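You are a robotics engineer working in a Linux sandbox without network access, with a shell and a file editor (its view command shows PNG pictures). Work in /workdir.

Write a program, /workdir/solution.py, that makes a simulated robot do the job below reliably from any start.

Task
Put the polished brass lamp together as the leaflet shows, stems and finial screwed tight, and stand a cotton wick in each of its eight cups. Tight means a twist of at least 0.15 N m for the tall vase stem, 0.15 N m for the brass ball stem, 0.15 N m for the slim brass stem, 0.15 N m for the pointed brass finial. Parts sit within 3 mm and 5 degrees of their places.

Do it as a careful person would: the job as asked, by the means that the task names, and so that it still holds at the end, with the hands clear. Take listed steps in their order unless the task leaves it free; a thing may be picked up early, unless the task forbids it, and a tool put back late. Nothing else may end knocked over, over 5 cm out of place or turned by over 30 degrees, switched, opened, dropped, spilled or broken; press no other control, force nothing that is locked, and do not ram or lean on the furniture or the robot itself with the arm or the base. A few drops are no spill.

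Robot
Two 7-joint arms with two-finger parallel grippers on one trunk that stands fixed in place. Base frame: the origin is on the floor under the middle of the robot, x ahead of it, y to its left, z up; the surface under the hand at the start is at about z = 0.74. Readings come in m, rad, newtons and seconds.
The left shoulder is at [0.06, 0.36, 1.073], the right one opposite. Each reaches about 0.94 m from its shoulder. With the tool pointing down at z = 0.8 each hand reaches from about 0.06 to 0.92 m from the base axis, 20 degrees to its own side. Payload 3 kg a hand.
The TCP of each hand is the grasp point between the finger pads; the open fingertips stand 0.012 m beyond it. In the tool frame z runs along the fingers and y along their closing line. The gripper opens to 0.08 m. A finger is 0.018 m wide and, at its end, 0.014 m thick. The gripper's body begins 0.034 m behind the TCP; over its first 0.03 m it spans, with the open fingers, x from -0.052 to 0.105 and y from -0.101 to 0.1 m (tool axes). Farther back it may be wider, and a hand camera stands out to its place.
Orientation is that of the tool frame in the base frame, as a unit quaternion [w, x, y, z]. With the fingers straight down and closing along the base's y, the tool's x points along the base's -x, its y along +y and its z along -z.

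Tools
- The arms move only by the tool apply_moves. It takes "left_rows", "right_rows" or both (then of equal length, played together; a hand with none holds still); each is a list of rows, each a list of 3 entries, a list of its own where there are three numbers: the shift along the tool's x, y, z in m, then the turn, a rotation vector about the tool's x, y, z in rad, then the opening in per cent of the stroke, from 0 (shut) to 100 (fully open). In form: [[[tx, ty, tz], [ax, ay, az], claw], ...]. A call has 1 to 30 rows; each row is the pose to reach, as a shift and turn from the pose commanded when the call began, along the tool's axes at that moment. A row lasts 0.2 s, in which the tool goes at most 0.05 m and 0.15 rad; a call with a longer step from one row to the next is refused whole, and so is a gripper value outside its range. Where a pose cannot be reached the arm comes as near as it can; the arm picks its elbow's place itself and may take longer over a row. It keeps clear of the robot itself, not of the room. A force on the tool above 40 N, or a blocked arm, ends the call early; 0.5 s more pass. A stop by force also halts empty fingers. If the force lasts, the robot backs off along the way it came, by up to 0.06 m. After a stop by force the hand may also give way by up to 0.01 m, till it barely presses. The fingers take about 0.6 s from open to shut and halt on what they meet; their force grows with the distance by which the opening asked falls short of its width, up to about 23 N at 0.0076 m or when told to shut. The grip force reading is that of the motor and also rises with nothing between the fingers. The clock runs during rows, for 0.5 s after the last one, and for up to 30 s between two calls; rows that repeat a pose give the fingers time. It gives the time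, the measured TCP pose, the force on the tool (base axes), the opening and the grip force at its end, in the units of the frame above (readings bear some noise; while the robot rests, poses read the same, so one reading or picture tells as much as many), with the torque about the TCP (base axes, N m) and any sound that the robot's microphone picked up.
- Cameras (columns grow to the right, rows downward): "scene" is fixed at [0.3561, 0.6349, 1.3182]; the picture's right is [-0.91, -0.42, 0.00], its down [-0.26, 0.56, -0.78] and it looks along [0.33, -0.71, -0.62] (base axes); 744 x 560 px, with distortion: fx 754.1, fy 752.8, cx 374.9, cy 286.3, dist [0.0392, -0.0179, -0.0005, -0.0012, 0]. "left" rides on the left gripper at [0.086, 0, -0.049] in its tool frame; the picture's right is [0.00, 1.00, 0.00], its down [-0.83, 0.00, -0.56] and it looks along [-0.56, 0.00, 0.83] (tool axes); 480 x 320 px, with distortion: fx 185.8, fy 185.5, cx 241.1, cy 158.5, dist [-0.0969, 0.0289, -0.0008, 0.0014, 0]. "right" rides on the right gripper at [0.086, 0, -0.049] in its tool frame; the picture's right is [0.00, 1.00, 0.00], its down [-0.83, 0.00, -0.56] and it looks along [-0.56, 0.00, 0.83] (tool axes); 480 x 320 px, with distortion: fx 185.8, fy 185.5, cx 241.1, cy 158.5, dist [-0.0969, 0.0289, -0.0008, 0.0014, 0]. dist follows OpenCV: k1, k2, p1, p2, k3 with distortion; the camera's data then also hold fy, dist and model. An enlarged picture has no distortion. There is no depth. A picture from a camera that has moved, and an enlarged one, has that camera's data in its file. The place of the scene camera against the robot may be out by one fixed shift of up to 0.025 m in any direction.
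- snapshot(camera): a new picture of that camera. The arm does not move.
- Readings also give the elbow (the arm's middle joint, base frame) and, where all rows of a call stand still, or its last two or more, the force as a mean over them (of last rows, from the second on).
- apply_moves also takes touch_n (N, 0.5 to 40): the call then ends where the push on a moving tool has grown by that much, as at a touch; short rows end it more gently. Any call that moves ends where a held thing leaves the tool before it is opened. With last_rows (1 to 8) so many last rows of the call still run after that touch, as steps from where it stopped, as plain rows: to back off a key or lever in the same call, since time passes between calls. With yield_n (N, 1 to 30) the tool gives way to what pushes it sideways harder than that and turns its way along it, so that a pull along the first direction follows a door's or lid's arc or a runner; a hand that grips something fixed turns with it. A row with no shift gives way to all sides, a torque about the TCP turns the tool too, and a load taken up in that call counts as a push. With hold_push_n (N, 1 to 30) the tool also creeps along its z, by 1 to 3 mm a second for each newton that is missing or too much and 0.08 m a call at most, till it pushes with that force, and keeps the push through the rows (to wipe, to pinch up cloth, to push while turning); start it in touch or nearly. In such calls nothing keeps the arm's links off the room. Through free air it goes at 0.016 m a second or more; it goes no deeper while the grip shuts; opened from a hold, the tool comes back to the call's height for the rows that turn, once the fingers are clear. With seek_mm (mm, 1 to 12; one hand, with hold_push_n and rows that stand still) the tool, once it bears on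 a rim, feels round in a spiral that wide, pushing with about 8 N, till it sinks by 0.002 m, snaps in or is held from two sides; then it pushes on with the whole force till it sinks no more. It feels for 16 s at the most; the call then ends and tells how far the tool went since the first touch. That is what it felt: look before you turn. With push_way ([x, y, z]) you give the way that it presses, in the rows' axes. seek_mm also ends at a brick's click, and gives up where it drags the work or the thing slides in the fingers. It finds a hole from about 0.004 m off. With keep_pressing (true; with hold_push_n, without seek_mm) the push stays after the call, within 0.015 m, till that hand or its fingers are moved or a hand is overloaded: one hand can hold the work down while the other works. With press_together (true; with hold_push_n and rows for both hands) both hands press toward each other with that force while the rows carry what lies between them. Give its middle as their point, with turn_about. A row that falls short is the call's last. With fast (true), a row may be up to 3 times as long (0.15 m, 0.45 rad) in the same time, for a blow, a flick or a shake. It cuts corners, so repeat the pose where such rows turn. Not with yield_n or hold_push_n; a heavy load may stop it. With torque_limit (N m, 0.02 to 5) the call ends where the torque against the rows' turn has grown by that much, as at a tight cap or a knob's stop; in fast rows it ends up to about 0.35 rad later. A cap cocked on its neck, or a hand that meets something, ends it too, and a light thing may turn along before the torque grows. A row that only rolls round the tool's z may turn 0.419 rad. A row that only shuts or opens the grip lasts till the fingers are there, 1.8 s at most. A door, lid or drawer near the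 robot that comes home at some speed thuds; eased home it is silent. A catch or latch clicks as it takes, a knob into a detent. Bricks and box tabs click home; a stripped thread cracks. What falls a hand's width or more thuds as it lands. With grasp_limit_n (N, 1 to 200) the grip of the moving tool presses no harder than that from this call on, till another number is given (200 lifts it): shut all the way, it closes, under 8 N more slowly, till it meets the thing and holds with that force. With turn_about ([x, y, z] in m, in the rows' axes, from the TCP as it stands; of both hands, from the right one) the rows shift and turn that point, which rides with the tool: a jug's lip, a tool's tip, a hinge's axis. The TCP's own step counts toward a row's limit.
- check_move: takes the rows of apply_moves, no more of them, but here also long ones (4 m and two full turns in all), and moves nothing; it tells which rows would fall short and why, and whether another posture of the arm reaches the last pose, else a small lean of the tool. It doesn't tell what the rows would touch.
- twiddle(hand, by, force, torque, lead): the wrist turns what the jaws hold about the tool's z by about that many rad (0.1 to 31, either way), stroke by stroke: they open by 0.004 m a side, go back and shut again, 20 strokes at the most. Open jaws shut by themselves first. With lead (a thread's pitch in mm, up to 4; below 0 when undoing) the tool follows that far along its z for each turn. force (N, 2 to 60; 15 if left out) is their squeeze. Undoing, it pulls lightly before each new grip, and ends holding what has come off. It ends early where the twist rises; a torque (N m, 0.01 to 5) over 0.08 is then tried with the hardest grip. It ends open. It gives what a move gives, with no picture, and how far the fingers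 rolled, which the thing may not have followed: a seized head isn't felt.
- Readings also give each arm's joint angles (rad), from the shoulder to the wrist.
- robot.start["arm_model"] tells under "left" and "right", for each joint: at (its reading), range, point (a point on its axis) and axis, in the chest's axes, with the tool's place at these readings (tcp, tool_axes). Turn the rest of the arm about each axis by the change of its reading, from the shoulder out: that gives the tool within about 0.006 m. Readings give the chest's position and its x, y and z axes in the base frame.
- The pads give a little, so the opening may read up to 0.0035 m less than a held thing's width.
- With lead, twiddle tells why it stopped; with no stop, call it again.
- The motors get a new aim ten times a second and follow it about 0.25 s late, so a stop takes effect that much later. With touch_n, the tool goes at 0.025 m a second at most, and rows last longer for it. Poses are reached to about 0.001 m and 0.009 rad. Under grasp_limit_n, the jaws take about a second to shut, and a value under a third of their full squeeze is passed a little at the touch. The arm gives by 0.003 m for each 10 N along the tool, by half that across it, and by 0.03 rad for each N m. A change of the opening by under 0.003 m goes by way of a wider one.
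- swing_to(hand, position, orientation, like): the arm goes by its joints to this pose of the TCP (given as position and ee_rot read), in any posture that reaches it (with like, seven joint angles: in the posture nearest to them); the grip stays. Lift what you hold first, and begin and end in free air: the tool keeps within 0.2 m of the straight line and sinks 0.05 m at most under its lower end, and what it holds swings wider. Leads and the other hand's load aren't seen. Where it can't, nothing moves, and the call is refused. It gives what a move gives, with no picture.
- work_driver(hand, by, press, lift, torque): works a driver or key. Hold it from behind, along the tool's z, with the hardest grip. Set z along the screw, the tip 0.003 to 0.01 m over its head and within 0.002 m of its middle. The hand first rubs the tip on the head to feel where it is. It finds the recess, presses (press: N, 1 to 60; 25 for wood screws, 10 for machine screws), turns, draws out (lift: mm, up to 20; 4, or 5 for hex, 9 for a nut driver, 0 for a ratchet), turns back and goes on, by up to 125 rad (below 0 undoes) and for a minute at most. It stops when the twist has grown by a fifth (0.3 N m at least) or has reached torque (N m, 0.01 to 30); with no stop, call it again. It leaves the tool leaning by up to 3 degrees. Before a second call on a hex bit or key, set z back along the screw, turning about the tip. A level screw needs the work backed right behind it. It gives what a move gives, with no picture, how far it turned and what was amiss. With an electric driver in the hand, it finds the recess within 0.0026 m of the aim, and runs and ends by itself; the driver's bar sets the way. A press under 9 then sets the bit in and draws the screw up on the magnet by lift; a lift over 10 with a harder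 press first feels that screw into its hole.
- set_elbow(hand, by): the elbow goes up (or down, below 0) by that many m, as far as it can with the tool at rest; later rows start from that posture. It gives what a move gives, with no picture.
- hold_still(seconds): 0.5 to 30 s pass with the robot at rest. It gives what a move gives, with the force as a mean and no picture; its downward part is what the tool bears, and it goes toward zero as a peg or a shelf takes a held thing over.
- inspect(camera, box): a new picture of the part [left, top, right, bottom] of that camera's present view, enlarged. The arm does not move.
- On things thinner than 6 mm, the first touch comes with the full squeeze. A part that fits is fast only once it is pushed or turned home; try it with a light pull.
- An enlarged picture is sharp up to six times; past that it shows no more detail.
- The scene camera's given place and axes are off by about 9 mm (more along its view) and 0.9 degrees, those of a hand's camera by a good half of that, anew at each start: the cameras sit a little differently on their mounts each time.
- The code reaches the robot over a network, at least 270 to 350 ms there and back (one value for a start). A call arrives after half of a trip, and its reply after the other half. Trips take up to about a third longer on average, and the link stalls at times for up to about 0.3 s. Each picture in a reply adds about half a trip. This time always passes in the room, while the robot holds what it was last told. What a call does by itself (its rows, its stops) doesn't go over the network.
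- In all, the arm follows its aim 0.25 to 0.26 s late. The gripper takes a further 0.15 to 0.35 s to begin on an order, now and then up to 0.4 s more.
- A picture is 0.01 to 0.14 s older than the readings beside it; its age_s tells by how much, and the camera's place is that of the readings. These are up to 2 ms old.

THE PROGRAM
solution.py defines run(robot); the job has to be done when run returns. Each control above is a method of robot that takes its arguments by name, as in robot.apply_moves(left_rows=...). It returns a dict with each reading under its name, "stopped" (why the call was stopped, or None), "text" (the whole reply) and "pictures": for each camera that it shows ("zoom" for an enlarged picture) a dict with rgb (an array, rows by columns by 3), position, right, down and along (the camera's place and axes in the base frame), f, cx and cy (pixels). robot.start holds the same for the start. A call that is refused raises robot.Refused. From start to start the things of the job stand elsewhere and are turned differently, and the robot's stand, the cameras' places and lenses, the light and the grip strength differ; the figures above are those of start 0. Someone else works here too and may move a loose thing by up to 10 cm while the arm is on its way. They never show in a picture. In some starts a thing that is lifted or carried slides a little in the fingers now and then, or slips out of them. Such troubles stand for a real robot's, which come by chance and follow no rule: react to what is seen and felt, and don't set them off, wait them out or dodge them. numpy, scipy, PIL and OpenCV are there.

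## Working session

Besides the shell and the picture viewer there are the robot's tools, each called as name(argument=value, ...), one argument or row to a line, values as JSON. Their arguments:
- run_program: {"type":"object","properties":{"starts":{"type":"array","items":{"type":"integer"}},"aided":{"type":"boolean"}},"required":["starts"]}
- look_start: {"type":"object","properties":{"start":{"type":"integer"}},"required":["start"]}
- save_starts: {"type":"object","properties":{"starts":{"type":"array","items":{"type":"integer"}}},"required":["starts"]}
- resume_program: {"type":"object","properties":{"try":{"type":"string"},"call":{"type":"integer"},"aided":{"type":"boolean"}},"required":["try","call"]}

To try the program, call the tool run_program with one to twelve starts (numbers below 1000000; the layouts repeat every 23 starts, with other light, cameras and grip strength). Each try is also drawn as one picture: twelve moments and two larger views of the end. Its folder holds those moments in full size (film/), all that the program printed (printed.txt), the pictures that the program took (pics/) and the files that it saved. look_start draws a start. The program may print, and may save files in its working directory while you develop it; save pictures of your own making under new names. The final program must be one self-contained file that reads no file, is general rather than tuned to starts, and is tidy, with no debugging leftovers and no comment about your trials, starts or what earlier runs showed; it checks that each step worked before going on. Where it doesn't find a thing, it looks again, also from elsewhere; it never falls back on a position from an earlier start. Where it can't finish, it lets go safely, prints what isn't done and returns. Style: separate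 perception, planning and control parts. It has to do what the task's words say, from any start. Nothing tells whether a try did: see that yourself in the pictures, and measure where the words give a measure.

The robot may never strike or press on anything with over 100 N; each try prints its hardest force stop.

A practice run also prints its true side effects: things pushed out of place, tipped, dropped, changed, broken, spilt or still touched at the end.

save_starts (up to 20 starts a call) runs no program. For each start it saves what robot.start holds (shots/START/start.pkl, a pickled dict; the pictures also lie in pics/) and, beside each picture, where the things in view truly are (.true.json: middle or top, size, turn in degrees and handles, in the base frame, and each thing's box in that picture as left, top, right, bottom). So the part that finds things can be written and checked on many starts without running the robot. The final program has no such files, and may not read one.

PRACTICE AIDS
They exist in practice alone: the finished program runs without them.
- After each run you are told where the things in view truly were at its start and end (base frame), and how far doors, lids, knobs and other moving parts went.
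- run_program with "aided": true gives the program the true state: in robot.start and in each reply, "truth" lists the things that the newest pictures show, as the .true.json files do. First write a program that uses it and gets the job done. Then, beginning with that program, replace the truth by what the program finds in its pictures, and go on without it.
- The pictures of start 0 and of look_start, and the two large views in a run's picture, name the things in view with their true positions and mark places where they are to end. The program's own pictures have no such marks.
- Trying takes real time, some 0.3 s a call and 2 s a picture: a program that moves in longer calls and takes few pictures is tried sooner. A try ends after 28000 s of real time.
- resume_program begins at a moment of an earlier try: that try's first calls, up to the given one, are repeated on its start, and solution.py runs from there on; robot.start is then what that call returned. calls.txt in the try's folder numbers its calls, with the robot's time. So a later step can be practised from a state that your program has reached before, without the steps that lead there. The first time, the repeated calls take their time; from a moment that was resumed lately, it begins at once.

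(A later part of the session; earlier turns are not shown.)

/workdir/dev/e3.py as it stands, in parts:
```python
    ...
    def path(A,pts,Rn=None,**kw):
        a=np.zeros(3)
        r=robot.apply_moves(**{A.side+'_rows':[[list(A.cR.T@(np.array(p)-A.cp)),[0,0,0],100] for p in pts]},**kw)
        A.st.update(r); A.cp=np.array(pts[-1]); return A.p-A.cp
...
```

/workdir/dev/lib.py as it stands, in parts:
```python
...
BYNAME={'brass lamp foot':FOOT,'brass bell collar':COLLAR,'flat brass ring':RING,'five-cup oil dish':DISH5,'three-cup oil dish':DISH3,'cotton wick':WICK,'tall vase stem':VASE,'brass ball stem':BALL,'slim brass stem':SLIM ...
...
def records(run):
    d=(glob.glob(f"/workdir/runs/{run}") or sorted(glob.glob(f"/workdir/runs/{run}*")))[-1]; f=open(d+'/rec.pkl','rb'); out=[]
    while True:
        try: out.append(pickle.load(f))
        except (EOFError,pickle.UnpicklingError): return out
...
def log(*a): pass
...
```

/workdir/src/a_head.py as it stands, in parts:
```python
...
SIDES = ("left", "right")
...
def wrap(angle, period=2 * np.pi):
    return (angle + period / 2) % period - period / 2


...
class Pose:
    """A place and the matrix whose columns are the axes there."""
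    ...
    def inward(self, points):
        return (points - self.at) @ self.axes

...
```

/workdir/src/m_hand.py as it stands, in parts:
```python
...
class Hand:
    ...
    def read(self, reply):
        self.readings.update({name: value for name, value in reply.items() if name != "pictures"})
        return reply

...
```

```bash
cd /workdir && cat dev/q2.py dev/tr.py; sed -n 1,60p dev/lib.py; python - <<'EOF'
import sys; sys.path.insert(0,'dev')
import pickle
f=open('runs/016_start17/rec.pkl','rb')
for i in range(260):
    r=pickle.load(f)
    if i in (253,254,256,258): 
        print(i,r[0],r[1] if r[0]=='twiddle' else '', r[2]['text'][:1500] if i in (256,) else '', [t for t in r[2].get('truth',[]) if 'vase' in str(t)])
EOF
```

```text
exec(open('/workdir/dev/lib.py').read())
R=records(sys.argv[1])
for n,(name,kw,r,tag) in enumerate(R):
    if n in range(int(sys.argv[2]),int(sys.argv[3])) and not isinstance(r,str):
        print(n,name,[(t['centre'],t['yaw'],t['tilt'],t['foot_top_z']) for t in r.get('truth') or [] if sys.argv[4] in t['name']])
# print changes of the true state through a run
exec(open('/workdir/dev/lib.py').read())
R=records(sys.argv[1]); last={}; keys=sys.argv[2:]
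for n,(name,kw,r,tag) in enumerate(R):
    if isinstance(r,str) or not r.get('truth'): continue
    for t in r['truth']:
        if 'wick' in t['name'] or (keys and not any(k in t['name'] for k in keys)): continue
        v=(tuple(t['centre']),t['yaw'],tuple(t['foot_top_z']))
        o=last.get(t['name'])
        if o is None or np.abs(np.array(o[0])-v[0]).max()>.0015 or abs(o[1]-v[1])>1.5:
            if o: print(n,name,t['name'],v,{k:x for k,x in t.items() if k not in('name','centre','yaw','foot_top_z','size','box','boxes')})
            last[t['name']]=v
import sys,pickle,glob,os
for f in sorted(glob.glob('/workdir/src/*.py')): exec(compile(open(f).read(),f,'exec'))
from PIL import Image,ImageDraw
np.set_printoptions(precision=4,suppress=True,linewidth=160)
BYNAME={'brass lamp foot':FOOT,'brass bell collar':COLLAR,'flat brass ring':RING,'five-cup oil dish':DISH5,'three-cup oil dish':DISH3,'cotton wick':WICK,'tall vase stem':VASE,'brass ball stem':BALL,'slim brass stem':SLIM,'pointed brass finial':FINIAL}
def tpose(t): return upright(t['centre'][0],t['centre'][1],t['foot_top_z'][0],np.radians(t['yaw']))
def overlay(view,models,k=1,col=(0,255,255)):
    im=cv2.resize(view.rgb,None,fx=k,fy=k,interpolation=cv2.INTER_CUBIC) if k!=1 else view.rgb.copy()
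    for m in models:
        p,n,l=m.edges(view,[o for o in models if o is not m]); px=(view.project(m.pose.outward(p))+.5)*k-.5
        for q,li in zip(px,l): cv2.circle(im,tuple(np.round(q*8).astype(int)),6,col if li else (255,0,255),-1,cv2.LINE_AA,3)
    return im
def sheet(ims,nc=3,name='sheet',labels=None):
    h=max(i.shape[0] for i in ims); w=max(i.shape[1] for i in ims)
    S=Image.new('RGB',(w*nc,h*((len(ims)+nc-1)//nc)))
    for k,i in enumerate(ims):
        if i.ndim==2: i=np.dstack([np.clip(i*255,0,255).astype(np.uint8)]*3)
        a=Image.fromarray(i)
        if labels: ImageDraw.Draw(a).text((3,3),str(labels[k]),fill=(0,255,0))
        S.paste(a,(k%nc*w,k//nc*h))
    S.save(f'/workdir/tmp/{name}.png')
def load9(s):
    S=pickle.load(open(f'/workdir/runs/009_start{s}/shots.pkl','rb'))
    cams={c:Camera() for c in SIDES}
    for x in S[1:]:
        st=x["st"];c=x["cam"];q=st[c+"_ee_rot"]
        x["view"]=View(x["pic"],cams[c],[Fingers(Pose(np.array(st[c+"_position"]),Rotation.from_quat(q[1:]+q[:1]).as_matrix()),0.08,0.006)])
    for c in SIDES:
        px=np.concatenate([x['pic']['rgb'][:150,100:380].reshape(-1,3) for x in S[1:] if x['cam']==c and x['tag']=='survey']).astype(float)
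        px=px[(px.sum(1)>90)&(px.sum(1)<400)]
        g=np.median(px/px.mean(1,keepdims=True),0); cams[c].grey=g.astype(np.float32)
    return S[0]['truth'],S[1:],cams
def records(run):
    d=(glob.glob(f"/workdir/runs/{run}") or sorted(glob.glob(f"/workdir/runs/{run}*")))[-1]; f=open(d+'/rec.pkl','rb'); out=[]
    while True:
        try: out.append(pickle.load(f))
        except (EOFError,pickle.UnpicklingError): return out
def unpack(r):
    if isinstance(r,dict) and r.get('pictures'): r=dict(r,pictures={k:dict(p,rgb=cv2.imdecode(p['rgb'],1)) for k,p in r['pictures'].items()})
    return r
def rviews(run,cams=None):
    cams=cams or {c:Camera() for c in SIDES}; rd={}; out=[]
    for n,(name,kw,r,tag) in enumerate(records(run)):
        if isinstance(r,str): continue
        rd.update({k:v for k,v in r.items() if k!='pictures'})
        if name in('snapshot','inspect') and kw['camera']!='scene':
            c=kw['camera']; q=rd[c+'_ee_rot']; tool=Pose(np.array(rd[c+'_position']),Rotation.from_quat(q[1:]+q[:1]).as_matrix())
            v=View(list(unpack(r)['pictures'].values())[0],cams[c],[Fingers(tool,rd[c+'_grip_width']+.002)])
            v.tag,v.n,v.side,v.tool,v.truth=tag,n,c,tool,r.get('truth'); out.append(v)
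    return out,cams
def cal9(s):
    T,S,cams=load9(s)
    th={t['name']:Thing(BYNAME[t['name']],tpose(t)) for t in T if 'wick' not in t['name']}
    sg=[(x['view'],th[x['tag'].split(' ',1)[1]]) for x in S if x['tag'].startswith(('zoom','cal')) and 'wick' not in x['tag']]
    return T,S,cams,th,calibrate(sg,.74)
def topview(P,tb=.74,k=2.):
    im=np.zeros((int(880/k),int(1400/k),3),np.uint8); P=P[np.argsort(P[:,2])]
    h=np.clip((P[:,2]-tb)/.32,0,1); c=cv2.applyColorMap((h*255).astype(np.uint8)[:,None],cv2.COLORMAP_TURBO)[:,0,::-1]
    r=np.clip(((1.12-P[:,0])*1000/k).astype(int),0,im.shape[0]-1); q=np.clip(((.7-P[:,1])*1000/k).astype(int),0,im.shape[1]-1)
    im[r,q]=c
253 apply_moves   [{'name': 'tall vase stem', 'centre': [0.659, -0.012, 0.855], 'size': [0.037, 0.036, 0.09], 'yaw': 102.0, 'tilt': 0, 'foot_top_z': [0.81, 0.9]}]
254 twiddle {'hand': 'left', 'by': 14, 'torque': 0.18, 'lead': 1.75}  [{'name': 'tall vase stem', 'centre': [0.658, -0.012, 0.851], 'size': [0.037, 0.036, 0.09], 'yaw': 17.0, 'tilt': 0, 'foot_top_z': [0.806, 0.896]}]
256 twiddle {'hand': 'left', 'by': 9, 'torque': 0.18, 'lead': 1.75} time: 653.7
left_position: [0.6584, -0.012, 0.8687]
left_ee_rot: [0.0, 0.996, 0.094, -0.002]
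left_ft_force: [0.7, -1.0, 0.0]
left_mean force: [0.03, 0.01, 0.12]
left_ft_torque: [-0.02, 0.01, 0.01]
left_grip_width: 0.0475
left_grip_force: 0.2
left_joint angles: [0.101, 0.812, 0.574, 1.531, -0.503, 0.953, -2.124]
left_elbow: [0.3296, 0.2851, 1.2397]
right_position: [0.3807, -0.4405, 1.1007]
right_ee_rot: [-0.002, 0.0, 1.0, 0.001]
right_ft_force: [0.0, 1.0, -0.4]
right_mean force: [0.12, 0.15, 0.04]
right_ft_torque: [0.03, 0.02, 0.02]
right_grip_width: 0.0442
right_grip_force: 0.0
right_joint angles: [-0.234, -0.714, -0.01, 2.644, -0.007, 1.216, -0.239]
right_elbow: [-0.0835, -0.3295, 1.366]
chest position: [-0.0002, -0.0, 1.073]
chest axes: [[1.0, 0.0, 0.0], [0.0, 1.0, 0.0], [0.0, 0.0, 1.0]]
fingers rolled: 4.573
strokes: 4
stopped: the twist at the wrist rose to the torque asked for [{'name': 'tall vase stem', 'centre': [0.658, -0.012, 0.85], 'size': [0.037, 0.036, 0.09], 'yaw': 95.0, 'tilt': 0, 'foot_top_z': [0.805, 0.895]}]
258 twiddle {'hand': 'left', 'by': 1, 'torque': 0.25, 'lead': 1.75}  [{'name': 'tall vase stem', 'centre': [0.658, -0.012, 0.85], 'size': [0.037, 0.036, 0.09], 'yaw': 93.0, 'tilt': 0, 'foot_top_z': [0.805, 0.895]}]
```

```bash
cd /workdir && cat > dev/q4.py <<'EOF'
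# true turn of the screwed part at each twiddle
exec(open('/workdir/dev/lib.py').read())
import re
NM={1.75:'vase',1.5:'ball',1.25:'slim',1.0:'finial'}
for run in sys.argv[1:]:
    R=records(run); last={}; first={}
    g=max(r.get('left_grip_force',0) for _,_,r,_ in R if isinstance(r,dict)),max(r.get('right_grip_force',0) for _,_,r,_ in R if isinstance(r,dict))
    print('==',run,g)
    for n,(name,kw,r,tag) in enumerate(R):
        if isinstance(r,str) or not r.get('truth'): continue
        now={k:t['yaw'] for t in r['truth'] for k in ('vase','ball','slim','finial','foot','five','three') if k in t['name']}
        if name=='twiddle':
            k=NM[abs(kw['lead'])]
            if k not in first: first[k]=dict(last); print('\n ',k,end=': ')
            d=lambda q:(round(wrap(first[k][q]-now[q],360)) if q in now and q in first[k] else None)
            under={'vase':'foot','ball':'foot','slim':'five','finial':'three'}[k]
            print(f"[{kw['torque']} r{r.get('fingers rolled'):.2f}{'*' if r['stopped'] else ''} {d(k)}/{d('foot')}/{d(under)}]",end=' ')
        last.update(now)
    print()
EOF
python dev/q4.py 016_start{0,7,12,14,17,18,19}
```

```text
== 016_start0 (23.9, 23.8)

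  vase: [0.18 r14.00 80/0/0] [0.18 r4.75* 14/1/1] [0.25 r0.51* 15/2/2] 
  ball: [0.18 r14.00 82/0/0] [0.18 r4.57* 12/0/0] [0.25 r0.99 13/0/0] [0.21 r0.02* 15/0/0] 
  slim: [0.18 r14.00 81/1/0] [0.18 r4.59* 14/1/0] [0.25 r0.40* 15/1/0] 
== 016_start7 (42.7, 42.8)

  vase: [0.18 r14.00 80/0/0] [0.18 r4.76* 11/1/1] [0.25 r0.04* 12/1/1] 
  ball: [0.18 r14.00 82/0/0] [0.18 r4.90* 10/0/0] [0.25 r0.40* 11/0/0] 
  slim: [0.18 r14.00 85/0/0] [0.18 r4.59* 12/0/0] [0.25 r0.40* 13/0/0] 
== 016_start12 (44.5, 44.7)

  vase: [0.18 r14.00 83/0/0] [0.18 r4.90* 8/1/1] [0.25 r0.35* 10/2/2] 
  ball: [0.18 r14.00 82/0/0] [0.18 r5.25* 9/0/0] [0.25 r0.99 10/0/0] [0.21 r0.99 11/0/0] 
== 016_start14 (20.8, 20.9)

  vase: [0.18 r14.00 84/0/0] [0.18 r5.24* 11/1/1] [0.25 r0.02* 11/1/1] 
  ball: [0.18 r14.00 82/0/0] [0.18 r4.90* 10/0/0] [0.25 r0.99 11/0/0] [0.21 r0.99 12/0/0] 
  slim: [0.18 r14.00 83/0/0] [0.18 r4.40* 7/0/0] [0.25 r0.99 8/0/1] [0.21 r0.02* 8/0/1] 
== 016_start17 (23.7, 23.8)

  vase: [0.18 r14.00 85/0/0] [0.18 r4.57* 7/0/0] [0.25 r0.35* 9/1/1] 
  ball: [0.18 r14.00 81/0/0] [0.18 r5.32* 8/0/0] [0.25 r0.99 10/0/0] [0.21 r0.35* 10/0/0] 
  slim: [0.18 r14.00 80/0/0] [0.18 r4.70* 12/0/0] [0.25 r0.99 14/0/1] [0.21 r0.40* 14/0/2] 
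== 016_start18 (35.5, 35.4)

  vase: [0.18 r14.00 83/0/0] [0.18 r4.92* 10/0/0] [0.25 r0.35* 11/1/1] 
  ball: [0.18 r14.00 77/0/0] [0.18 r4.76* 9/0/0] [0.25 r0.99 11/0/0] [0.21 r0.04* 11/0/0] 
== 016_start19 (35.6, 35.6)

  vase: [0.18 r14.00 83/0/0] [0.18 r4.75* 10/1/1] [0.25 r0.04* 11/2/2] 
  ball: [0.18 r14.00 82/0/0] [0.18 r5.72* 10/0/0] [0.25 r0.99 11/0/0] [0.21 r0.99 12/0/0] 
  slim: [0.18 r14.00 83/0/0] [0.18 r4.59* 9/0/1] [0.25 r0.99 12/0/1] [0.21 r0.04* 12/0/1] 
  finial: [0.18 r14.00 None/0/0] [0.18 r9.01 None/0/0] [0.18 r9.01 None/0/0] [0.25 r0.99 None/0/0] [0.21 r0.99 None/0/0] [0.18 r0.99 None/0/0] [0.16 r0.99 None/0/0] [0.18 r2.36* None/0/0] [0.25 r0.99 None/0/1] [0.21 r0.40* None/0/2] 
```

```bash
cd /workdir && grep -n -m1 -B14 -A10 "TROUBLE" runs/016_start15/log.txt | cut -c1-330; echo; grep -n -B22 -A12 "slim stem has slipped" runs/016_start12/log.txt | cut -c1-250
```

```text
147-> hold cotton_wick[ 580.2 -178.8  850.8] P[ 574.1 -175.1  854.7][  4.6  26.3 -49.2] 0.715 0.5327 0.008119 P[16.2  0.2 10.5][ -4.8  56.4 -11.3]
148-#137 296s apply r n16 [0.5848, -0.1725, 0.8713] F [-0.7, 0.8, -0.1] w 0.0181 8.0  
149-#138 inspect
150-> hold cotton_wick[ 579.4 -179.7  853.4] P[ 580.4 -179.   853.4][-14.2  21.7  39.3] 0.8009 0.8036 0.001229 P[15.2 -0.1 11.1][ -5.   55.9 -10.9]
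151-#139 300s apply r n8 [0.5852, -0.1744, 0.8044] F [0.4, -0.1, -0.3] w 0.0181 7.4  
152-#140 303s apply r n10 [0.5846, -0.1736, 0.767] F [-0.2, -0.9, -0.2] w 0.0181 7.7 {'touch_n': 4} 
153-#141 305s apply r n6 [0.5846, -0.1724, 0.7615] F [-0.4, 0.1, 0.1] w 0.0181 7.2 {'touch_n': 3.5} 
154-#142 306s apply r n1 [0.585, -0.1727, 0.7615] F [-1.3, 0.3, -0.6] w 0.0329 0.1  
155-#143 309s apply r n12 [0.5851, -0.1729, 0.8702] F [0.2, 0.6, 0.0] w 0.0329 0.0  
156-#144 inspect
157-> sight cotton_wick[ 580. -180.  740.] P[ 592.8 -166.6  740. ][ 0.   0.  39.6] 0.6647
158-== checkpoint 144 cpu 143
159-> SHIFT cotton_wick[533.2  28.8 744. ] left 0 0.0185 0.3457 [420. -50. 740.]
160-#145 314s apply r n15 [0.5158, -0.2655, 0.9488] F [-0.4, -1.3, 0.9] w 0.0329 0.0  ['right hand out of reach, approached as far as the arm can: row 5 (row 5: joint 6, 7 at its end (1 is at the sh']
161:> TROUBLE Stopped the hand fell short
162-== checkpoint 145 cpu 145
163-> SHIFT cotton_wick[533.2  28.8 744. ] left 0 0.0185 0.3457 [420. -50. 740.]
164-#146 316s apply r n11 [0.5091, -0.2729, 0.9525] F [-0.7, 0.2, 0.4] w 0.0329 0.0  ['right hand out of reach, approached as far as the arm can: row 1 (row 1: joint 6, 7 at its end (1 is at the sh']
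165-> TROUBLE Stopped the hand fell short
166-== checkpoint 146 cpu 147
167-> SHIFT cotton_wick[533.2  28.8 744. ] left 0 0.0185 0.3457 [420. -50. 740.]
168-#147 320s apply r n11 [0.5032, -0.2785, 0.9553] F [0.2, 0.9, 0.2] w 0.0329 0.0  ['right hand out of reach, approached as far as the arm can: row 1 (row 1: joint 6, 7 at its end (1 is at the sh']
169-> TROUBLE Stopped the hand fell short
170-== checkpoint 147 cpu 149
171-> SHIFT finial[ 669.6 -110.8  740. ] right 0 0.03 0.4844 [ 610. -220.  740.]

757-#535 1411s apply r n8 [0.6563, -0.0626, 1.009] F [-0.7, -0.5, -0.6] w 0.0328 0.0  
758-#536 inspect
759-> sight cotton_wick[657.2 -60.8 939.2] P[655.9 -61.3 939.2][ 0.  0. -0.] 0.9338
760-> wick 0.001617 0.008955
761-== checkpoint 536 cpu 223
762-> PART slim_stem[619.6 269.5 740. ] left 0.3798
763-#537 1416s apply r n16 [0.3813, -0.4397, 1.1012] F [-0.4, -0.2, 0.4] w 0.0328 0.2  
764-#538 1420s apply l n13 [0.6197, 0.2699, 0.9186] F [0.1, -0.3, -0.1] w 0.0445 0.0  
765-#539 inspect
766-> sight slim_stem[619.6 269.5 740. ] P[620.1 269.4 740. ][ 0.   0.  40.1] 0.9114
767-#540 1425s apply l n19 [0.6207, 0.2691, 0.8436] F [-0.5, -0.2, 0.0] w 0.0445 0.0 {'touch_n': 6} 
768-#541 inspect
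769-> sight slim_stem[620.1 269.4 740. ] P[619.8 269.2 740. ][ 0.   0.  40.1] 0.8369
770-> both slim_stem[619.6 269.3 740. ] P[619.6 269.3 740. ][ 0.   0.  40.1]
771-#542 1429s apply l n9 [0.6195, 0.2696, 0.8085] F [0.0, 1.2, 0.4] w 0.0445 0.1 {'touch_n': 6} 
772-#543 1431s apply l n1 [0.6194, 0.2696, 0.8086] F [-0.5, 0.3, 0.4] w 0.0287 43.3 {'grasp_limit_n': 200} 
773-#544 inspect
774-> gripped slim_stem[619.6 269.3 740. ] P[619.8 269.8 740. ][ 0.   0.  40.1] 0.7952
775-> held slim_stem[619.7 269.7 740. ] P[-0.2  0.2 68.6][ 0.1  0.1 49.8]
776-#545 1434s apply l n7 [0.6199, 0.2701, 0.8161] F [0.3, -0.6, -2.2] w 0.0287 44.0  
777-#546 1437s apply l n10 [0.6191, 0.2697, 0.9181] F [0.1, 0.2, -2.9] w 0.0287 43.6  
778-#547 1442s apply l n21 [0.6488, 0.0012, 1.071] F [-0.4, 0.1, -2.7] w 0.0043 44.1  ['stopped in row 21 (left hand): the held thing left the tool; the commanded pose is now the measured one']
779:> TROUBLE Lost the slim stem has slipped out of the fingers
780-== checkpoint 547 cpu 224
781-#548 1446s apply l n13 [0.5288, 0.0711, 0.9224] F [0.7, -0.4, -0.3] w 0.0795 0.1  
782-#549 inspect
783-> confirm slim_stem[649.1   1.2 740. ] P[631.2  -5.8 740. ][ 0.  0. -0.] 0.2276
784-#550 1451s apply l n19 [0.3789, 0.4392, 1.1009] F [0.4, 0.0, 0.7] w 0.0795 0.2  
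785-#551 1456s apply r n19 [0.5274, -0.0687, 0.9197] F [-0.2, 0.8, -0.6] w 0.0798 0.1  
786-#552 inspect
787-> confirm slim_stem[649.1   1.2 740. ] P[647.  -17.1 740. ][ 0.  0. -0.] 0.2948
788-#553 1462s apply r n19 [0.3815, -0.4404, 1.1005] F [-0.2, 0.4, -0.4] w 0.0798 0.0  
789-#554 1466s apply l n15 [0.6803, 0.1206, 1.0799] F [0.5, 0.9, 0.3] w 0.0795 0.1  
790-#555 snapshot
791-#556 1469s apply l n8 [0.5502, 0.1202, 1.0796] F [1.0, 0.1, 0.6] w 0.0795 0.1  
```

```bash
cd /workdir && cat > dev/q5.py <<'EOF'
# truth round each slip
exec(open('/workdir/dev/lib.py').read())
import re
for run in sys.argv[1:]:
    R=records(run); L=open(glob.glob(f'runs/{run}')[0]+'/log.txt').read().split('\n'); n=0
    for i,l in enumerate(L):
        m=re.match(r'#(\d+)',l)
        if m: n=int(m.group(1))
        if 'slipped' in l:
            key={'slim':'slim','five':'five','finial':'finial','three':'three','wick':'wick','ball':'ball','vase':'vase','ring':'ring','collar':'collar','foot':'foot'}
            k=next(v for q,v in key.items() if q in l)
            print('=====',run,l)
            for x in L[i-5:i]: print('   ',x[:210])
            for j in range(n-2,n+4):
                r=R[j][2]
                if isinstance(r,dict): print('  T',j,[(t['centre'],t['yaw'],t['tilt'],t['foot_top_z']) for t in r.get('truth') or [] if k in t['name']], r.get('sound',''))
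            print('   next:',[x[:90] for x in L[i+1:i+200] if x.startswith('>')][:5])
EOF
python dev/q5.py 016_start{7,12,14,18}
```

```text
===== 016_start7 > TROUBLE Lost the finial has slipped out of the fingers
    #898 inspect
    > gripped finial[461.2 129.4 740. ] P[460.8 129.2 740. ][ 0.   0.  -9.8] 0.746
    > held finial[460.8 129.2 739.8] P[-0.1 -0.1 31.7][-0.1  0.1 20.3]
    #899 2270s apply l n7 [0.461, 0.1291, 0.78] F [-0.2, -0.4, -1.3] w 0.0298 42.1  
    #900 2272s apply l n10 [0.4622, 0.1284, 0.8713] F [-0.7, -0.5, 0.9] w 0.0001 32.5  ['stopped in row 8 (left hand): the held thing left the tool; the commanded pose is now the measured one']
  T 898 [([0.461, 0.129, 0.772], -179.0, 0, [0.74, 0.804])] 
  T 899 [([0.461, 0.129, 0.78], -179.0, 0, [0.748, 0.812])] 
  T 900 [([0.472, 0.144, 0.772], 177.0, 0, [0.74, 0.804])] 
  T 901 [([0.472, 0.144, 0.772], 177.0, 0, [0.74, 0.804])] 
  T 902 [([0.472, 0.144, 0.772], 177.0, 0, [0.74, 0.804])] 
  T 903 [([0.472, 0.144, 0.772], 177.0, 0, [0.74, 0.804])] 
   next: ['> confirm finial[462.3 128.3 740. ] P[472.5 144.6 740. ][ 0.   0.  -9.8] 0.918', '> PART finial[472.5 144.6 740. ] left 0.4427', '> sight finial[472.5 144.6 740. ] P[472.7 144.3 740. ][ 0.   0.  -9.8] 0.8913', '> sight finial[472.7 144.3 740. ] P[472.8 144.2 740. ][ 0.   0.  -9.8] 0.8273', '> both finial[473.  144.2 740. ] P[473.  144.2 740. ][ 0.   0.  -9.8]']
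===== 016_start7 > TROUBLE Lost the finial has slipped out of the fingers
    #1357 inspect
    > gripped finial[659.9 210.4 740. ] P[660.1 210.8 740. ][ 0.   0.  -0.1] 0.7931
    > held finial[660.3 210.6 740. ] P[ 0.5 -0.1 30.7][-0.2  0.   9.9]
    #1358 3234s apply l n7 [0.6589, 0.2099, 0.7781] F [0.1, 0.3, -1.6] w 0.0297 41.4  
    #1359 3236s apply l n10 [0.6593, 0.2097, 0.8775] F [-0.3, 0.2, -0.1] w 0.0 30.7  ['stopped in row 8 (left hand): the held thing left the tool; the commanded pose is now the measured one']
  T 1357 [([0.66, 0.211, 0.772], 166.0, 0, [0.74, 0.804])] 
  T 1358 [([0.658, 0.21, 0.78], 166.0, 0, [0.747, 0.812])] 
  T 1359 [([0.657, 0.234, 0.772], 164.0, 0, [0.74, 0.804])] 
  T 1360 [([0.657, 0.234, 0.772], 164.0, 0, [0.74, 0.804])] 
  T 1361 [([0.657, 0.234, 0.772], 164.0, 0, [0.74, 0.804])] 
  T 1362 [([0.657, 0.234, 0.772], 164.0, 0, [0.74, 0.804])] 
   next: ['> confirm finial[658.8 209.7 740. ] P[658.3 229.9 740. ][ 0.   0.  -0.1] 0.2006', '> confirm finial[658.8 209.7 740. ] P[648.6 229.3 740. ][ 0.   0.  -0.1] 0.2214', '> PART finial[657.3 234.2 740. ] left 1.494', '> sight finial[657.3 234.2 740. ] P[657.1 233.8 740. ][ 0.  0. -0.] 0.9237', '> sight finial[657.1 233.8 740. ] P[657.5 234.3 740. ][ 0.  0. -0.] 0.8056']
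===== 016_start12 > TROUBLE Lost the slim stem has slipped out of the fingers
    > gripped slim_stem[619.6 269.3 740. ] P[619.8 269.8 740. ][ 0.   0.  40.1] 0.7952
    > held slim_stem[619.7 269.7 740. ] P[-0.2  0.2 68.6][ 0.1  0.1 49.8]
    #545 1434s apply l n7 [0.6199, 0.2701, 0.8161] F [0.3, -0.6, -2.2] w 0.0287 44.0  
    #546 1437s apply l n10 [0.6191, 0.2697, 0.9181] F [0.1, 0.2, -2.9] w 0.0287 43.6  
    #547 1442s apply l n21 [0.6488, 0.0012, 1.071] F [-0.4, 0.1, -2.7] w 0.0043 44.1  ['stopped in row 21 (left hand): the held thing left the tool; the commanded pose is now the measured one']
  T 545 [([0.619, 0.27, 0.798], -161.0, 1, [0.748, 0.849])] 
  T 546 [([0.619, 0.27, 0.9], -161.0, 1, [0.849, 0.951])] 
  T 547 [([0.648, 0.002, 1.012], 174.0, 1, [0.961, 1.063])] 
  T 548 [([0.65, 0.0, 1.006], 169.0, 0, [0.956, 1.057])] 
  T 549 [([0.65, 0.0, 1.006], 169.0, 0, [0.956, 1.057])] 
  T 550 [([0.65, 0.0, 1.006], 169.0, 0, [0.956, 1.057])] 
   next: ['> confirm slim_stem[649.1   1.2 740. ] P[631.2  -5.8 740. ][ 0.  0. -0.] 0.2276', '> confirm slim_stem[649.1   1.2 740. ] P[647.  -17.1 740. ][ 0.  0. -0.] 0.2948']
===== 016_start14 > TROUBLE Lost the five-cup dish has slipped out of the fingers
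    #380 inspect
    > gripped five-cup_dish[780.2 159.8 740. ] P[780.8 159.6 740. ][ 0.  0. 20.] 0.5615
    > held five-cup_dish[780.5 159.3 740. ] P[-0.4 -0.8 34.3][-0.2  0.2 10.8]
    #381 1030s apply l n7 [0.7801, 0.1597, 0.7791] F [-0.1, 0.4, -4.6] w 0.0245 20.1  
    #382 1032s apply l n10 [0.7805, 0.1609, 0.883] F [-0.4, 1.0, -0.1] w 0.0 15.8  ['stopped in row 9 (left hand): the held thing left the tool; the commanded pose is now the measured one']
  T 380 [([0.775, 0.161, 0.754], -103.0, 0, [0.74, 0.768])] 
  T 381 [([0.775, 0.161, 0.759], -99.0, 0, [0.744, 0.773])] 
  T 382 [([0.775, 0.162, 0.754], -98.0, 0, [0.74, 0.768])] 
  T 383 [([0.775, 0.162, 0.754], -98.0, 0, [0.74, 0.768])] 
  T 384 [([0.775, 0.162, 0.754], -98.0, 0, [0.74, 0.768])] 
  T 385 [([0.775, 0.162, 0.754], -98.0, 0, [0.74, 0.768])] 
   next: ['> confirm five-cup_dish[781.1 160.4 740. ] P[780.8 160.4 740. ][ 0.   0.  27.4] 0.8065', '> PART five-cup_dish[780.8 160.4 740. ] left 0.4739', '> sight five-cup_dish[780.8 160.4 740. ] P[781.  160.6 740. ][ 0.   0.  27.5] 0.8634', '> sight five-cup_dish[781.  160.6 740. ] P[780.9 160.7 740. ][ 0.   0.  27.4] 0.83', '> both five-cup_dish[780.8 160.8 740. ] P[780.8 160.8 740. ][ 0.   0.  27.5]']
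===== 016_start14 > TROUBLE Lost the finial has slipped out of the fingers
    > gripped finial[ 501.  -150.1  740. ] P[ 501.5 -150.5  740. ][ 0.   0.  -0.2] 0.8421
    > held finial[ 501.3 -150.6  740. ] P[ 0.2 -0.  32.8][ -0.1   0.1 -30. ]
    #726 1859s apply r n7 [0.5004, -0.1494, 0.7808] F [-0.3, 0.0, -2.2] w 0.0297 20.2  
    #727 1862s apply r n10 [0.5005, -0.1485, 0.8844] F [-0.5, -0.6, -1.6] w 0.0297 20.0  
    #728 1864s apply r n22 [0.5518, -0.1132, 0.9913] F [0.0, 1.2, 0.9] w 0.0002 14.1  ['heard: thud, thud', 'stopped in row 8 (right hand): the held thing left the tool; the commanded pose is now the measured one']
  T 726 [] 
  T 727 [] 
  T 728 [] 
  T 729 [] 
  T 730 [] 
  T 731 [] 
   next: ['> confirm finial[ 551.7 -113.3  740. ] P[ 551.7 -113.3  740. ][ 0.   0.  -0.2] 0', '> confirm finial[ 551.7 -113.3  740. ] P[ 551.7 -113.3  740. ][ 0.   0.  -0.2] 0', '> SHIFT finial[445.9 -14.6 757.8] right 0.8 0.0305 2.563 [440. -10. 740.]', '> sight finial[445.9 -14.6 757.8] P[448.3 -13.5 757.8][-85.2 -48.7 -95.1] 0.5633', '> sight finial[448.3 -13.5 757.8] P[447.4 -12.3 757.8][-85.  -48.9 -94.8] 0.5608']
===== 016_start18 > TROUBLE Lost the five-cup dish has slipped out of the fingers
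    > gripped five-cup_dish[705.2 260.5 740. ] P[705.3 260.  740. ][ 0.   0.  29.5] 0.6725
    > held five-cup_dish[705.6 259.9 740.1] P[-0.3 -1.7 33.9][-0.1  0.  11.8]
    #355 1017s apply l n7 [0.7047, 0.2618, 0.7814] F [0.2, -0.6, -3.9] w 0.0246 34.3  
    #356 1020s apply l n10 [0.7045, 0.261, 0.8842] F [0.3, -0.5, -3.9] w 0.0246 35.1  
    #357 1022s apply l n22 [0.6537, 0.2466, 0.9481] F [0.0, -0.6, 1.2] w 0.0002 27.2  ['heard: thud', 'stopped in row 6 (left hand): the held thing left the tool; the commanded pose is now the measured one']
  T 355 [([0.698, 0.262, 0.761], -91.0, 0, [0.747, 0.776])] 
  T 356 [([0.698, 0.261, 0.864], -91.0, 0, [0.849, 0.878])] 
  T 357 [([0.648, 0.247, 0.754], -100.0, 0, [0.74, 0.768])] 
  T 358 [([0.648, 0.247, 0.754], -100.0, 0, [0.74, 0.768])] 
  T 359 [([0.648, 0.247, 0.754], -100.0, 0, [0.74, 0.768])] 
  T 360 [([0.648, 0.247, 0.754], -100.0, 0, [0.74, 0.768])] 
   next: ['> confirm five-cup_dish[654.4 244.9 740. ] P[654.2 246.4 740. ][ 0.   0.  26.4] 0.819', '> PART five-cup_dish[654.2 246.4 740. ] left 0.38', '> sight five-cup_dish[654.2 246.4 740. ] P[654.9 245.3 740. ][ 0.   0.  26.4] 0.8983', '> sight five-cup_dish[654.9 245.3 740. ] P[655.  245.3 740. ][ 0.   0.  26.4] 0.8995', '> both five-cup_dish[655.  245.3 740. ] P[655.  245.3 740. ][ 0.   0.  26.4]']
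```

```bash
cd /workdir && python - <<'EOF'
exec(open('/workdir/dev/lib.py').read())
R=records('016_start15')
for n in (128,130,132,134,135,137,139,143,145,146,147,148,160):
    name,kw,r,_=R[n]
    if 'right_position' in r: print(n,name,r['right_position'],r['right_ee_rot'],r['right_joint angles'],r['right_elbow'],[l[:600] for l in r['text'].split('\n') if 'reach' in l])
print([ (j['range']) for j in R[0][2]['arm_model']['right']['joints']] if 'joints' in R[0][2]['arm_model']['right'] else R[0][2]['arm_model']['right'])
EOF
sed -n 122,150p runs/016_start15/log.txt | cut -c1-200
```

```text
128 apply_moves [0.5887, -0.0288, 0.7687] [0.0, -0.087, 0.996, 0.002] [0.442, 0.705, 0.117, 1.895, -0.138, 0.548, 0.473] [0.2986, -0.2386, 1.2572] []
130 apply_moves [0.5786, -0.1808, 0.8686] [-0.001, -0.343, 0.939, 0.0] [0.131, 0.325, 0.197, 2.227, -0.11, 0.6, -0.29] [0.2326, -0.323, 1.3438] []
132 apply_moves [0.5785, -0.1823, 0.8738] [0.073, -0.351, 0.933, 0.02] [0.082, 0.283, 0.234, 2.334, -0.045, 0.389, -0.377] [0.2222, -0.3254, 1.3519] []
134 apply_moves [0.5814, -0.1807, 0.8721] [0.243, 0.304, 0.915, -0.105] [1.225, 0.429, -0.834, 2.335, -0.555, 0.351, 1.623] [0.1772, -0.2094, 1.3385] []
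135 set_elbow [0.5814, -0.1808, 0.8722] [0.243, 0.304, 0.915, -0.105] [0.986, 0.356, -0.606, 2.311, -0.773, 0.419, 1.77] [0.1945, -0.2397, 1.3446] []
137 apply_moves [0.5848, -0.1725, 0.8713] [0.243, -0.424, 0.866, 0.106] [0.429, 0.539, -0.4, 2.063, -1.787, -0.571, 1.162] [0.279, -0.2926, 1.3036] []
139 apply_moves [0.5852, -0.1744, 0.8044] [0.243, -0.424, 0.866, 0.106] [0.105, 0.637, -0.058, 2.129, -1.529, -0.412, 0.761] [0.3114, -0.3394, 1.2793] []
143 apply_moves [0.5851, -0.1729, 0.8702] [0.241, -0.424, 0.867, 0.108] [0.222, 0.52, -0.168, 2.032, -1.946, -0.487, 1.267] [0.2848, -0.323, 1.3072] []
145 apply_moves [0.5158, -0.2655, 0.9488] [0.172, -0.288, 0.941, 0.045] [0.66, 0.23, -0.663, 2.161, -2.524, -0.565, 2.087] [0.1976, -0.3162, 1.3646] ['right hand out of reach, approached as far as the arm can: row 5 (row 5: joint 6, 7 at its end (1 is at the shoulder); short by 0.024 m and 0.07 rad)']
146 apply_moves [0.5091, -0.2729, 0.9525] [0.172, -0.281, 0.943, 0.042] [0.73, 0.209, -0.749, 2.189, -2.527, -0.567, 2.091] [0.1909, -0.3191, 1.37] ['right hand out of reach, approached as far as the arm can: row 1 (row 1: joint 6, 7 at its end (1 is at the shoulder); short by 0.011 m and 0.035 rad)']
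147 apply_moves [0.5032, -0.2785, 0.9553] [0.173, -0.27, 0.946, 0.041] [0.829, 0.197, -0.862, 2.215, -2.517, -0.567, 2.091] [0.1846, -0.3195, 1.3715] ['right hand out of reach, approached as far as the arm can: row 1 (row 1: joint 6, 7 at its end (1 is at the shoulder); short by 0.01 m and 0.035 rad)']
148 apply_moves [0.5078, -0.2732, 0.9513] [0.169, -0.27, 0.947, 0.037] [0.845, 0.227, -0.867, 2.197, -2.499, -0.571, 2.093] [0.1888, -0.3117, 1.3669] ['right hand out of reach, approached as far as the arm can: row 1 (row 1: joint 6, 7 at its end (1 is at the shoulder); short by 0.009 m and 0.017 rad)']
160 apply_moves [0.4985, -0.3055, 0.9566] [0.169, -0.23, 0.958, 0.009] [1.136, 0.248, -1.232, 2.255, -2.468, -0.571, 2.091] [0.1752, -0.2986, 1.3718] ['right hand out of reach, approached as far as the arm can: row 1 (row 1: joint 6, 7 at its end (1 is at the shoulder); short by 0.016 m and 0.035 rad)']
{'at': [0.23544, -0.15725, 0.10228, 2.38936, 0.02025, 0.90897, 0.32411], 'range': [[-2.86234, 2.86234], [-1.72788, 1.72788], [-2.86234, 2.86234], [0.10472, 3.03687], [-2.86234, 2.86234], [-0.57596, 3.12414], [-3.64774, 2.07694]], 'point': [[0.06, -0.36, 0.0], [0.06, -0.36, 0.0], [0.0119, -0.3715, 0.3121], [0.0887, -0.3445, 0.325], [0.4234, -0.2303, 0.154], [0.4234, -0.2303, 0.154], [0.5068, -0.2023, 0.047]], 'axis': [[0.0, 0.0, 1.0], [-0.2333, 0.9724, 0.0], [-0.1523, -0.0365, 0.9877], [-0.3301, 0.9438, -0.016], [0.7478, 0.2511, -0.6146], [-0.3183, 0.948, 0.0], [0.0, 0.0, -1.0]], 'slides': [False, False, False, False, False, False, False], 'tcp': [0.5068, -0.2023, -0.053], 'tool_axes': [[-1.0, 0.0001, 0.0], [0.0001, 1.0, 0.0], [0.0, 0.0, -1.0]]}
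== checkpoint 120 cpu 134
> SHIFT cotton_wick[588.5 -28.6 740. ] right 0 0.0185 0.4499 [ 580. -180.  740.]
#121 259s apply r n18 [0.5867, -0.0278, 0.8706] F [-0.4, 0.4, -0.1] w 0.0318 0.2  
#122 inspect
> sight cotton_wick[588.5 -28.6 740. ] P[588.1 -27.7 740. ][ 0.  0. -0.] 0.9864
#123 264s apply r n19 [0.5896, -0.0265, 0.7929] F [1.0, 0.9, -0.1] w 0.0318 0.1 {'touch_n': 6} 
#124 inspect
> sight cotton_wick[588.1 -27.7 740. ] P[588.1 -27.9 740. ][ 0.  0. -0.] 0.9625
> both cotton_wick[588.2 -27.8 740. ] P[588.2 -27.8 740. ][ 0.  0. -0.]
#125 268s apply r n9 [0.5878, -0.0301, 0.7597] F [0.4, -0.1, 0.9] w 0.0318 0.0 {'touch_n': 6} 
#126 270s apply r n1 [0.5876, -0.0302, 0.7596] F [0.6, 0.6, -0.3] w 0.0181 7.8 {'grasp_limit_n': 8} 
#127 inspect
> gripped cotton_wick[588.2 -27.8 740. ] P[589.2 -29.2 740. ][ 0.  0. -0.] 0.4249
> held cotton_wick[589.4 -28.9 740.3] P[-2.   0.9 19.3][ -0.2  -0.  -10. ]
#128 272s apply r n7 [0.5887, -0.0288, 0.7687] F [-0.1, -0.3, 0.4] w 0.0182 7.7  
#129 275s apply r n10 [0.5884, -0.0281, 0.8707] F [0.8, -0.3, 0.2] w 0.0182 7.3  
#130 278s apply r n11 [0.5786, -0.1808, 0.8686] F [-0.2, 0.7, -0.3] w 0.0182 7.7  
#131 inspect
> hold cotton_wick[ 579.5 -179.   848.9] P[ 577.6 -180.6  844. ][-3.3  8.1 29.1] 0.4771 0.2893 0.006005 P[ 0.4  0.8 24.2][ -0.3   8.6 -10.9]
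#132 282s apply r n6 [0.5785, -0.1823, 0.8738] F [0.5, 0.3, 0.1] w 0.0182 7.5  
#133 inspect
> hold cotton_wick[ 580.2 -179.9  849.3] P[ 570.5 -187.8  854.3][-13.3  29.9  26.9] 0.6088 0.4062 0.01341 P[12.   1.2 17.4][ -2.1  41.  -12.9]
#134 288s apply r n16 [0.5814, -0.1807, 0.8721] F [-0.2, 0.1, 0.0] w 0.0181 8.0  
#135 290s set_e r n0 [0.5814, -0.1808, 0.8722] F [0.4, 0.6, 0.1] w 0.0181 8.0 {'hand': 'right', 'by': 0.012719656103824972} 
#136 inspect
> hold cotton_wick[ 580.2 -178.8  850.8] P[ 574.1 -175.1  854.7][  4.6  26.3 -49.2] 0.715 0.5327 0.008119 P[16.2  0.2 10.5][ -4.8  56.4 -11.3]
#137 296s apply r n16 [0.5848, -0.1725, 0.8713] F [-0.7, 0.8, -0.1] w 0.0181 8.0  
#138 inspect
> hold cotton_wick[ 579.4 -179.7  853.4] P[ 580.4 -179.   853.4][-14.2  21.7  39.3] 0.8009 0.8036 0.001229 P[15.2 -0.1 11.1][ -5.   55.9 -10.9]
```

```bash
cd /workdir && cat dev/v1.py; python - <<'EOF'
exec(open('/workdir/dev/lib.py').read())
R=records('016_start15')
for n in range(124,145):
    name,kw,r,_=R[n]
    print(n,name,r.get('right_position'),[(t['centre'],t['yaw'],t['tilt'],t['foot_top_z']) for t in r.get('truth') or [] if 'wick' in t['name'] and abs(t['centre'][0]-.585)<.02 and -.2<t['centre'][1]<0])
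EOF
python dev/v1.py 016_start15:124,127,131,133,136,138
```

```text
exec(open('/workdir/dev/lib.py').read())
ims=[];labs=[]
for a in sys.argv[1:]:
    run,ns=a.split(':'); V,_=rviews(run)
    for n in ns.split(','):
        v=V[int(n)] if int(n)<0 else next(v for v in V if v.n==int(n)); ims.append(v.rgb); labs.append(f'{run} #{v.n}')
sheet(ims,3,labels=labs)
124 inspect None [([0.588, -0.028, 0.757], -91.0, 0, [0.74, 0.775])]
125 apply_moves [0.5878, -0.0301, 0.7597] [([0.588, -0.028, 0.757], -91.0, 0, [0.74, 0.775])]
126 apply_moves [0.5876, -0.0302, 0.7596] [([0.588, -0.03, 0.758], -92.0, 0, [0.74, 0.775])]
127 inspect None [([0.588, -0.03, 0.758], -92.0, 0, [0.74, 0.775])]
128 apply_moves [0.5887, -0.0288, 0.7687] [([0.589, -0.028, 0.767], -92.0, 0, [0.749, 0.784])]
129 apply_moves [0.5884, -0.0281, 0.8707] [([0.589, -0.028, 0.869], -92.0, 0, [0.851, 0.886])]
130 apply_moves [0.5786, -0.1808, 0.8686] [([0.579, -0.18, 0.867], -62.0, 0, [0.849, 0.884])]
131 inspect None [([0.579, -0.18, 0.866], -62.0, 0, [0.849, 0.884])]
132 apply_moves [0.5785, -0.1823, 0.8738] [([0.579, -0.182, 0.872], -61.0, 9, [0.853, 0.891])]
133 inspect None [([0.579, -0.182, 0.872], -61.0, 9, [0.853, 0.891])]
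134 apply_moves [0.5814, -0.1807, 0.8721] [([0.583, -0.181, 0.871], -138.0, 31, [0.85, 0.891])]
135 set_elbow [0.5814, -0.1808, 0.8722] [([0.583, -0.182, 0.871], -138.0, 31, [0.85, 0.891])]
136 inspect None [([0.583, -0.181, 0.871], -138.0, 31, [0.85, 0.891])]
137 apply_moves [0.5848, -0.1725, 0.8713] [([0.586, -0.172, 0.87], -49.0, 31, [0.849, 0.89])]
138 inspect None [([0.586, -0.172, 0.87], -49.0, 31, [0.849, 0.89])]
139 apply_moves [0.5852, -0.1744, 0.8044] [([0.586, -0.173, 0.803], -49.0, 31, [0.782, 0.823])]
140 apply_moves [0.5846, -0.1736, 0.767] [([0.585, -0.173, 0.765], -49.0, 31, [0.745, 0.786])]
141 apply_moves [0.5846, -0.1724, 0.7615] [([0.586, -0.171, 0.76], -49.0, 31, [0.739, 0.78])]
142 apply_moves [0.585, -0.1727, 0.7615] [([0.594, -0.164, 0.757], -49.0, 0, [0.74, 0.775])]
143 apply_moves [0.5851, -0.1729, 0.8702] [([0.594, -0.164, 0.757], -49.0, 0, [0.74, 0.775])]
144 inspect None [([0.594, -0.164, 0.757], -49.0, 0, [0.74, 0.775])]
```

View /workdir/tmp/sheet.png

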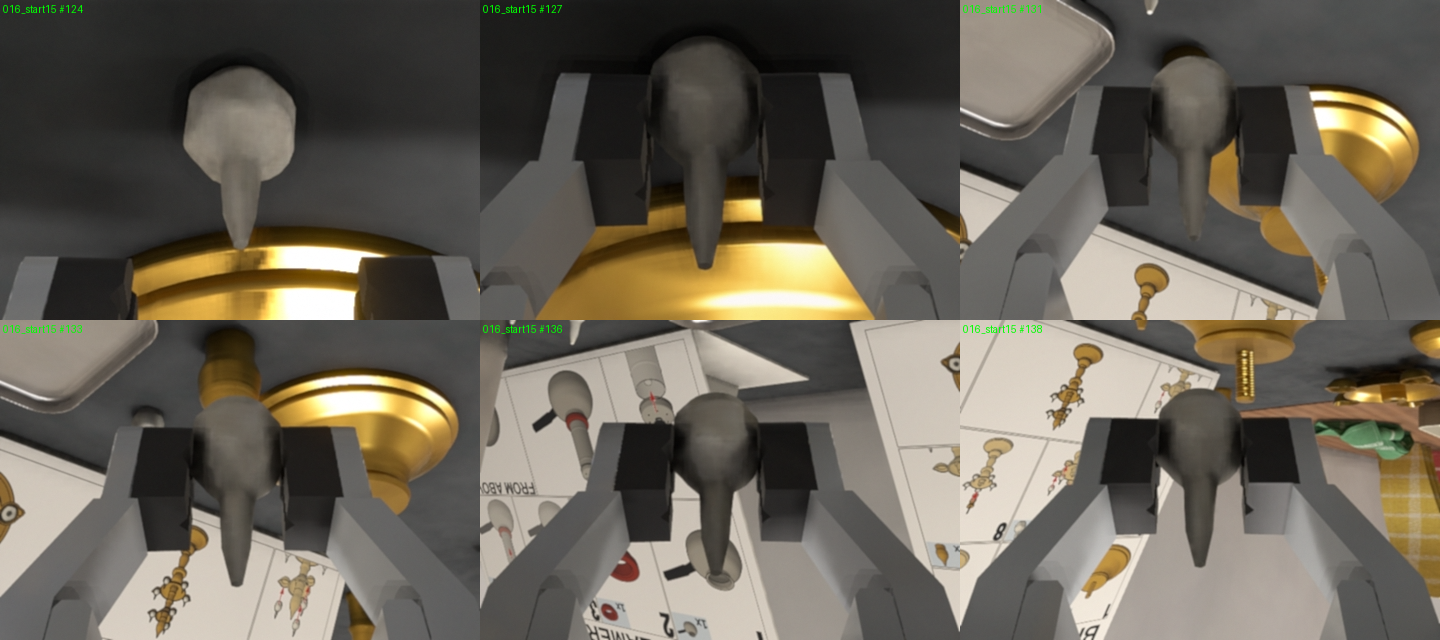

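```bash
cd /workdir && cat > dev/q6.py <<'EOF'
# true pose of the held thing in the tool, through each carry
exec(open('/workdir/dev/lib.py').read())
import re
tot=0
for run in sys.argv[1:]:
    R=records(run); rd={}; cur={s:None for s in SIDES}; carries=0
    for n,(name,kw,r,tag) in enumerate(R):
        if isinstance(r,str): continue
        rd.update({k:v for k,v in r.items() if k!='pictures'})
        if name!='apply_moves' or not r.get('truth'): continue
        s='left' if 'left_rows' in kw else 'right'
        q=rd[s+'_ee_rot']; tool=Pose(np.array(rd[s+'_position']),Rotation.from_quat(q[1:]+q[:1]).as_matrix())
        if rd[s+'_grip_force']<4 or rd[s+'_grip_width']<.001: cur[s]=None; continue
        c=[t for t in r['truth'] if t['name'] in BYNAME and np.linalg.norm(np.array(t['centre'])-tool.at)<.045 and (cur[s] is None or t['name']==cur[s][0])]
        if not c: continue
        if cur[s] is None:
            want=[t for t in c if abs(BYNAME[t['name']].grip_width-rd[s+'_grip_width'])<.0025] 
            if not want: continue
            c=want
        t=min(c,key=lambda t:np.linalg.norm(np.array(t['centre'])-tool.at))
        loc=tool.inward(np.array(t['centre']))*1000; st=(t['name'],loc,t['tilt'],rd[s+'_grip_width'],tool)
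        if cur[s] is None: cur[s]=st; carries+=1
        else:
            dt=np.degrees(np.linalg.norm(tool.axes[2]-cur[s][4].axes[2]))
            if np.linalg.norm(loc-cur[s][1])>2.2 or abs(t['tilt']-cur[s][2])>2.5+dt:
                print(run,n,t['name'],'d',(loc-cur[s][1]).round(1),'tilt',cur[s][2],t['tilt'],'w',cur[s][3],st[3],'z',tool.at[2],'touch' if r['stopped'] else '')
                cur[s]=st
    print(run,'carries',carries)
EOF
python dev/q6.py 015_start{3,5,6,8,9,10,11} 016_start{0,7,12,14,17,18,19}
```

```text
015_start3 carries 3
015_start5 carries 3
015_start6 carries 4
015_start8 324 flat brass ring d [ 1.2  1.2 -0.1] tilt 0 3 w 0.0551 0.0545 z 0.907 
015_start8 carries 12
015_start9 carries 16
015_start10 carries 2
015_start11 carries 18
016_start0 carries 21
016_start7 977 pointed brass finial d [-0.2  0.3  0.8] tilt 0 3 w 0.0297 0.0297 z 0.8819 
016_start7 1099 pointed brass finial d [-1.1 -0.2  0.5] tilt 0 4 w 0.0297 0.0301 z 1.1236 
016_start7 carries 47
016_start12 248 tall vase stem d [0.1 0.6 3.7] tilt 1 0 w 0.0312 0.0312 z 0.9176 
016_start12 carries 19
016_start14 133 cotton wick d [-0.2 -0.2  2.3] tilt 0 0 w 0.0176 0.0176 z 0.8043 
016_start14 carries 23
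016_start17 654 pointed brass finial d [0.3 0.2 2.6] tilt 1 1 w 0.0302 0.0301 z 1.121 
016_start17 carries 21
016_start18 carries 16
016_start19 1229 cotton wick d [0.4 0.2 2.8] tilt 0 0 w 0.0174 0.0174 z 1.0986 
016_start19 carries 20
```

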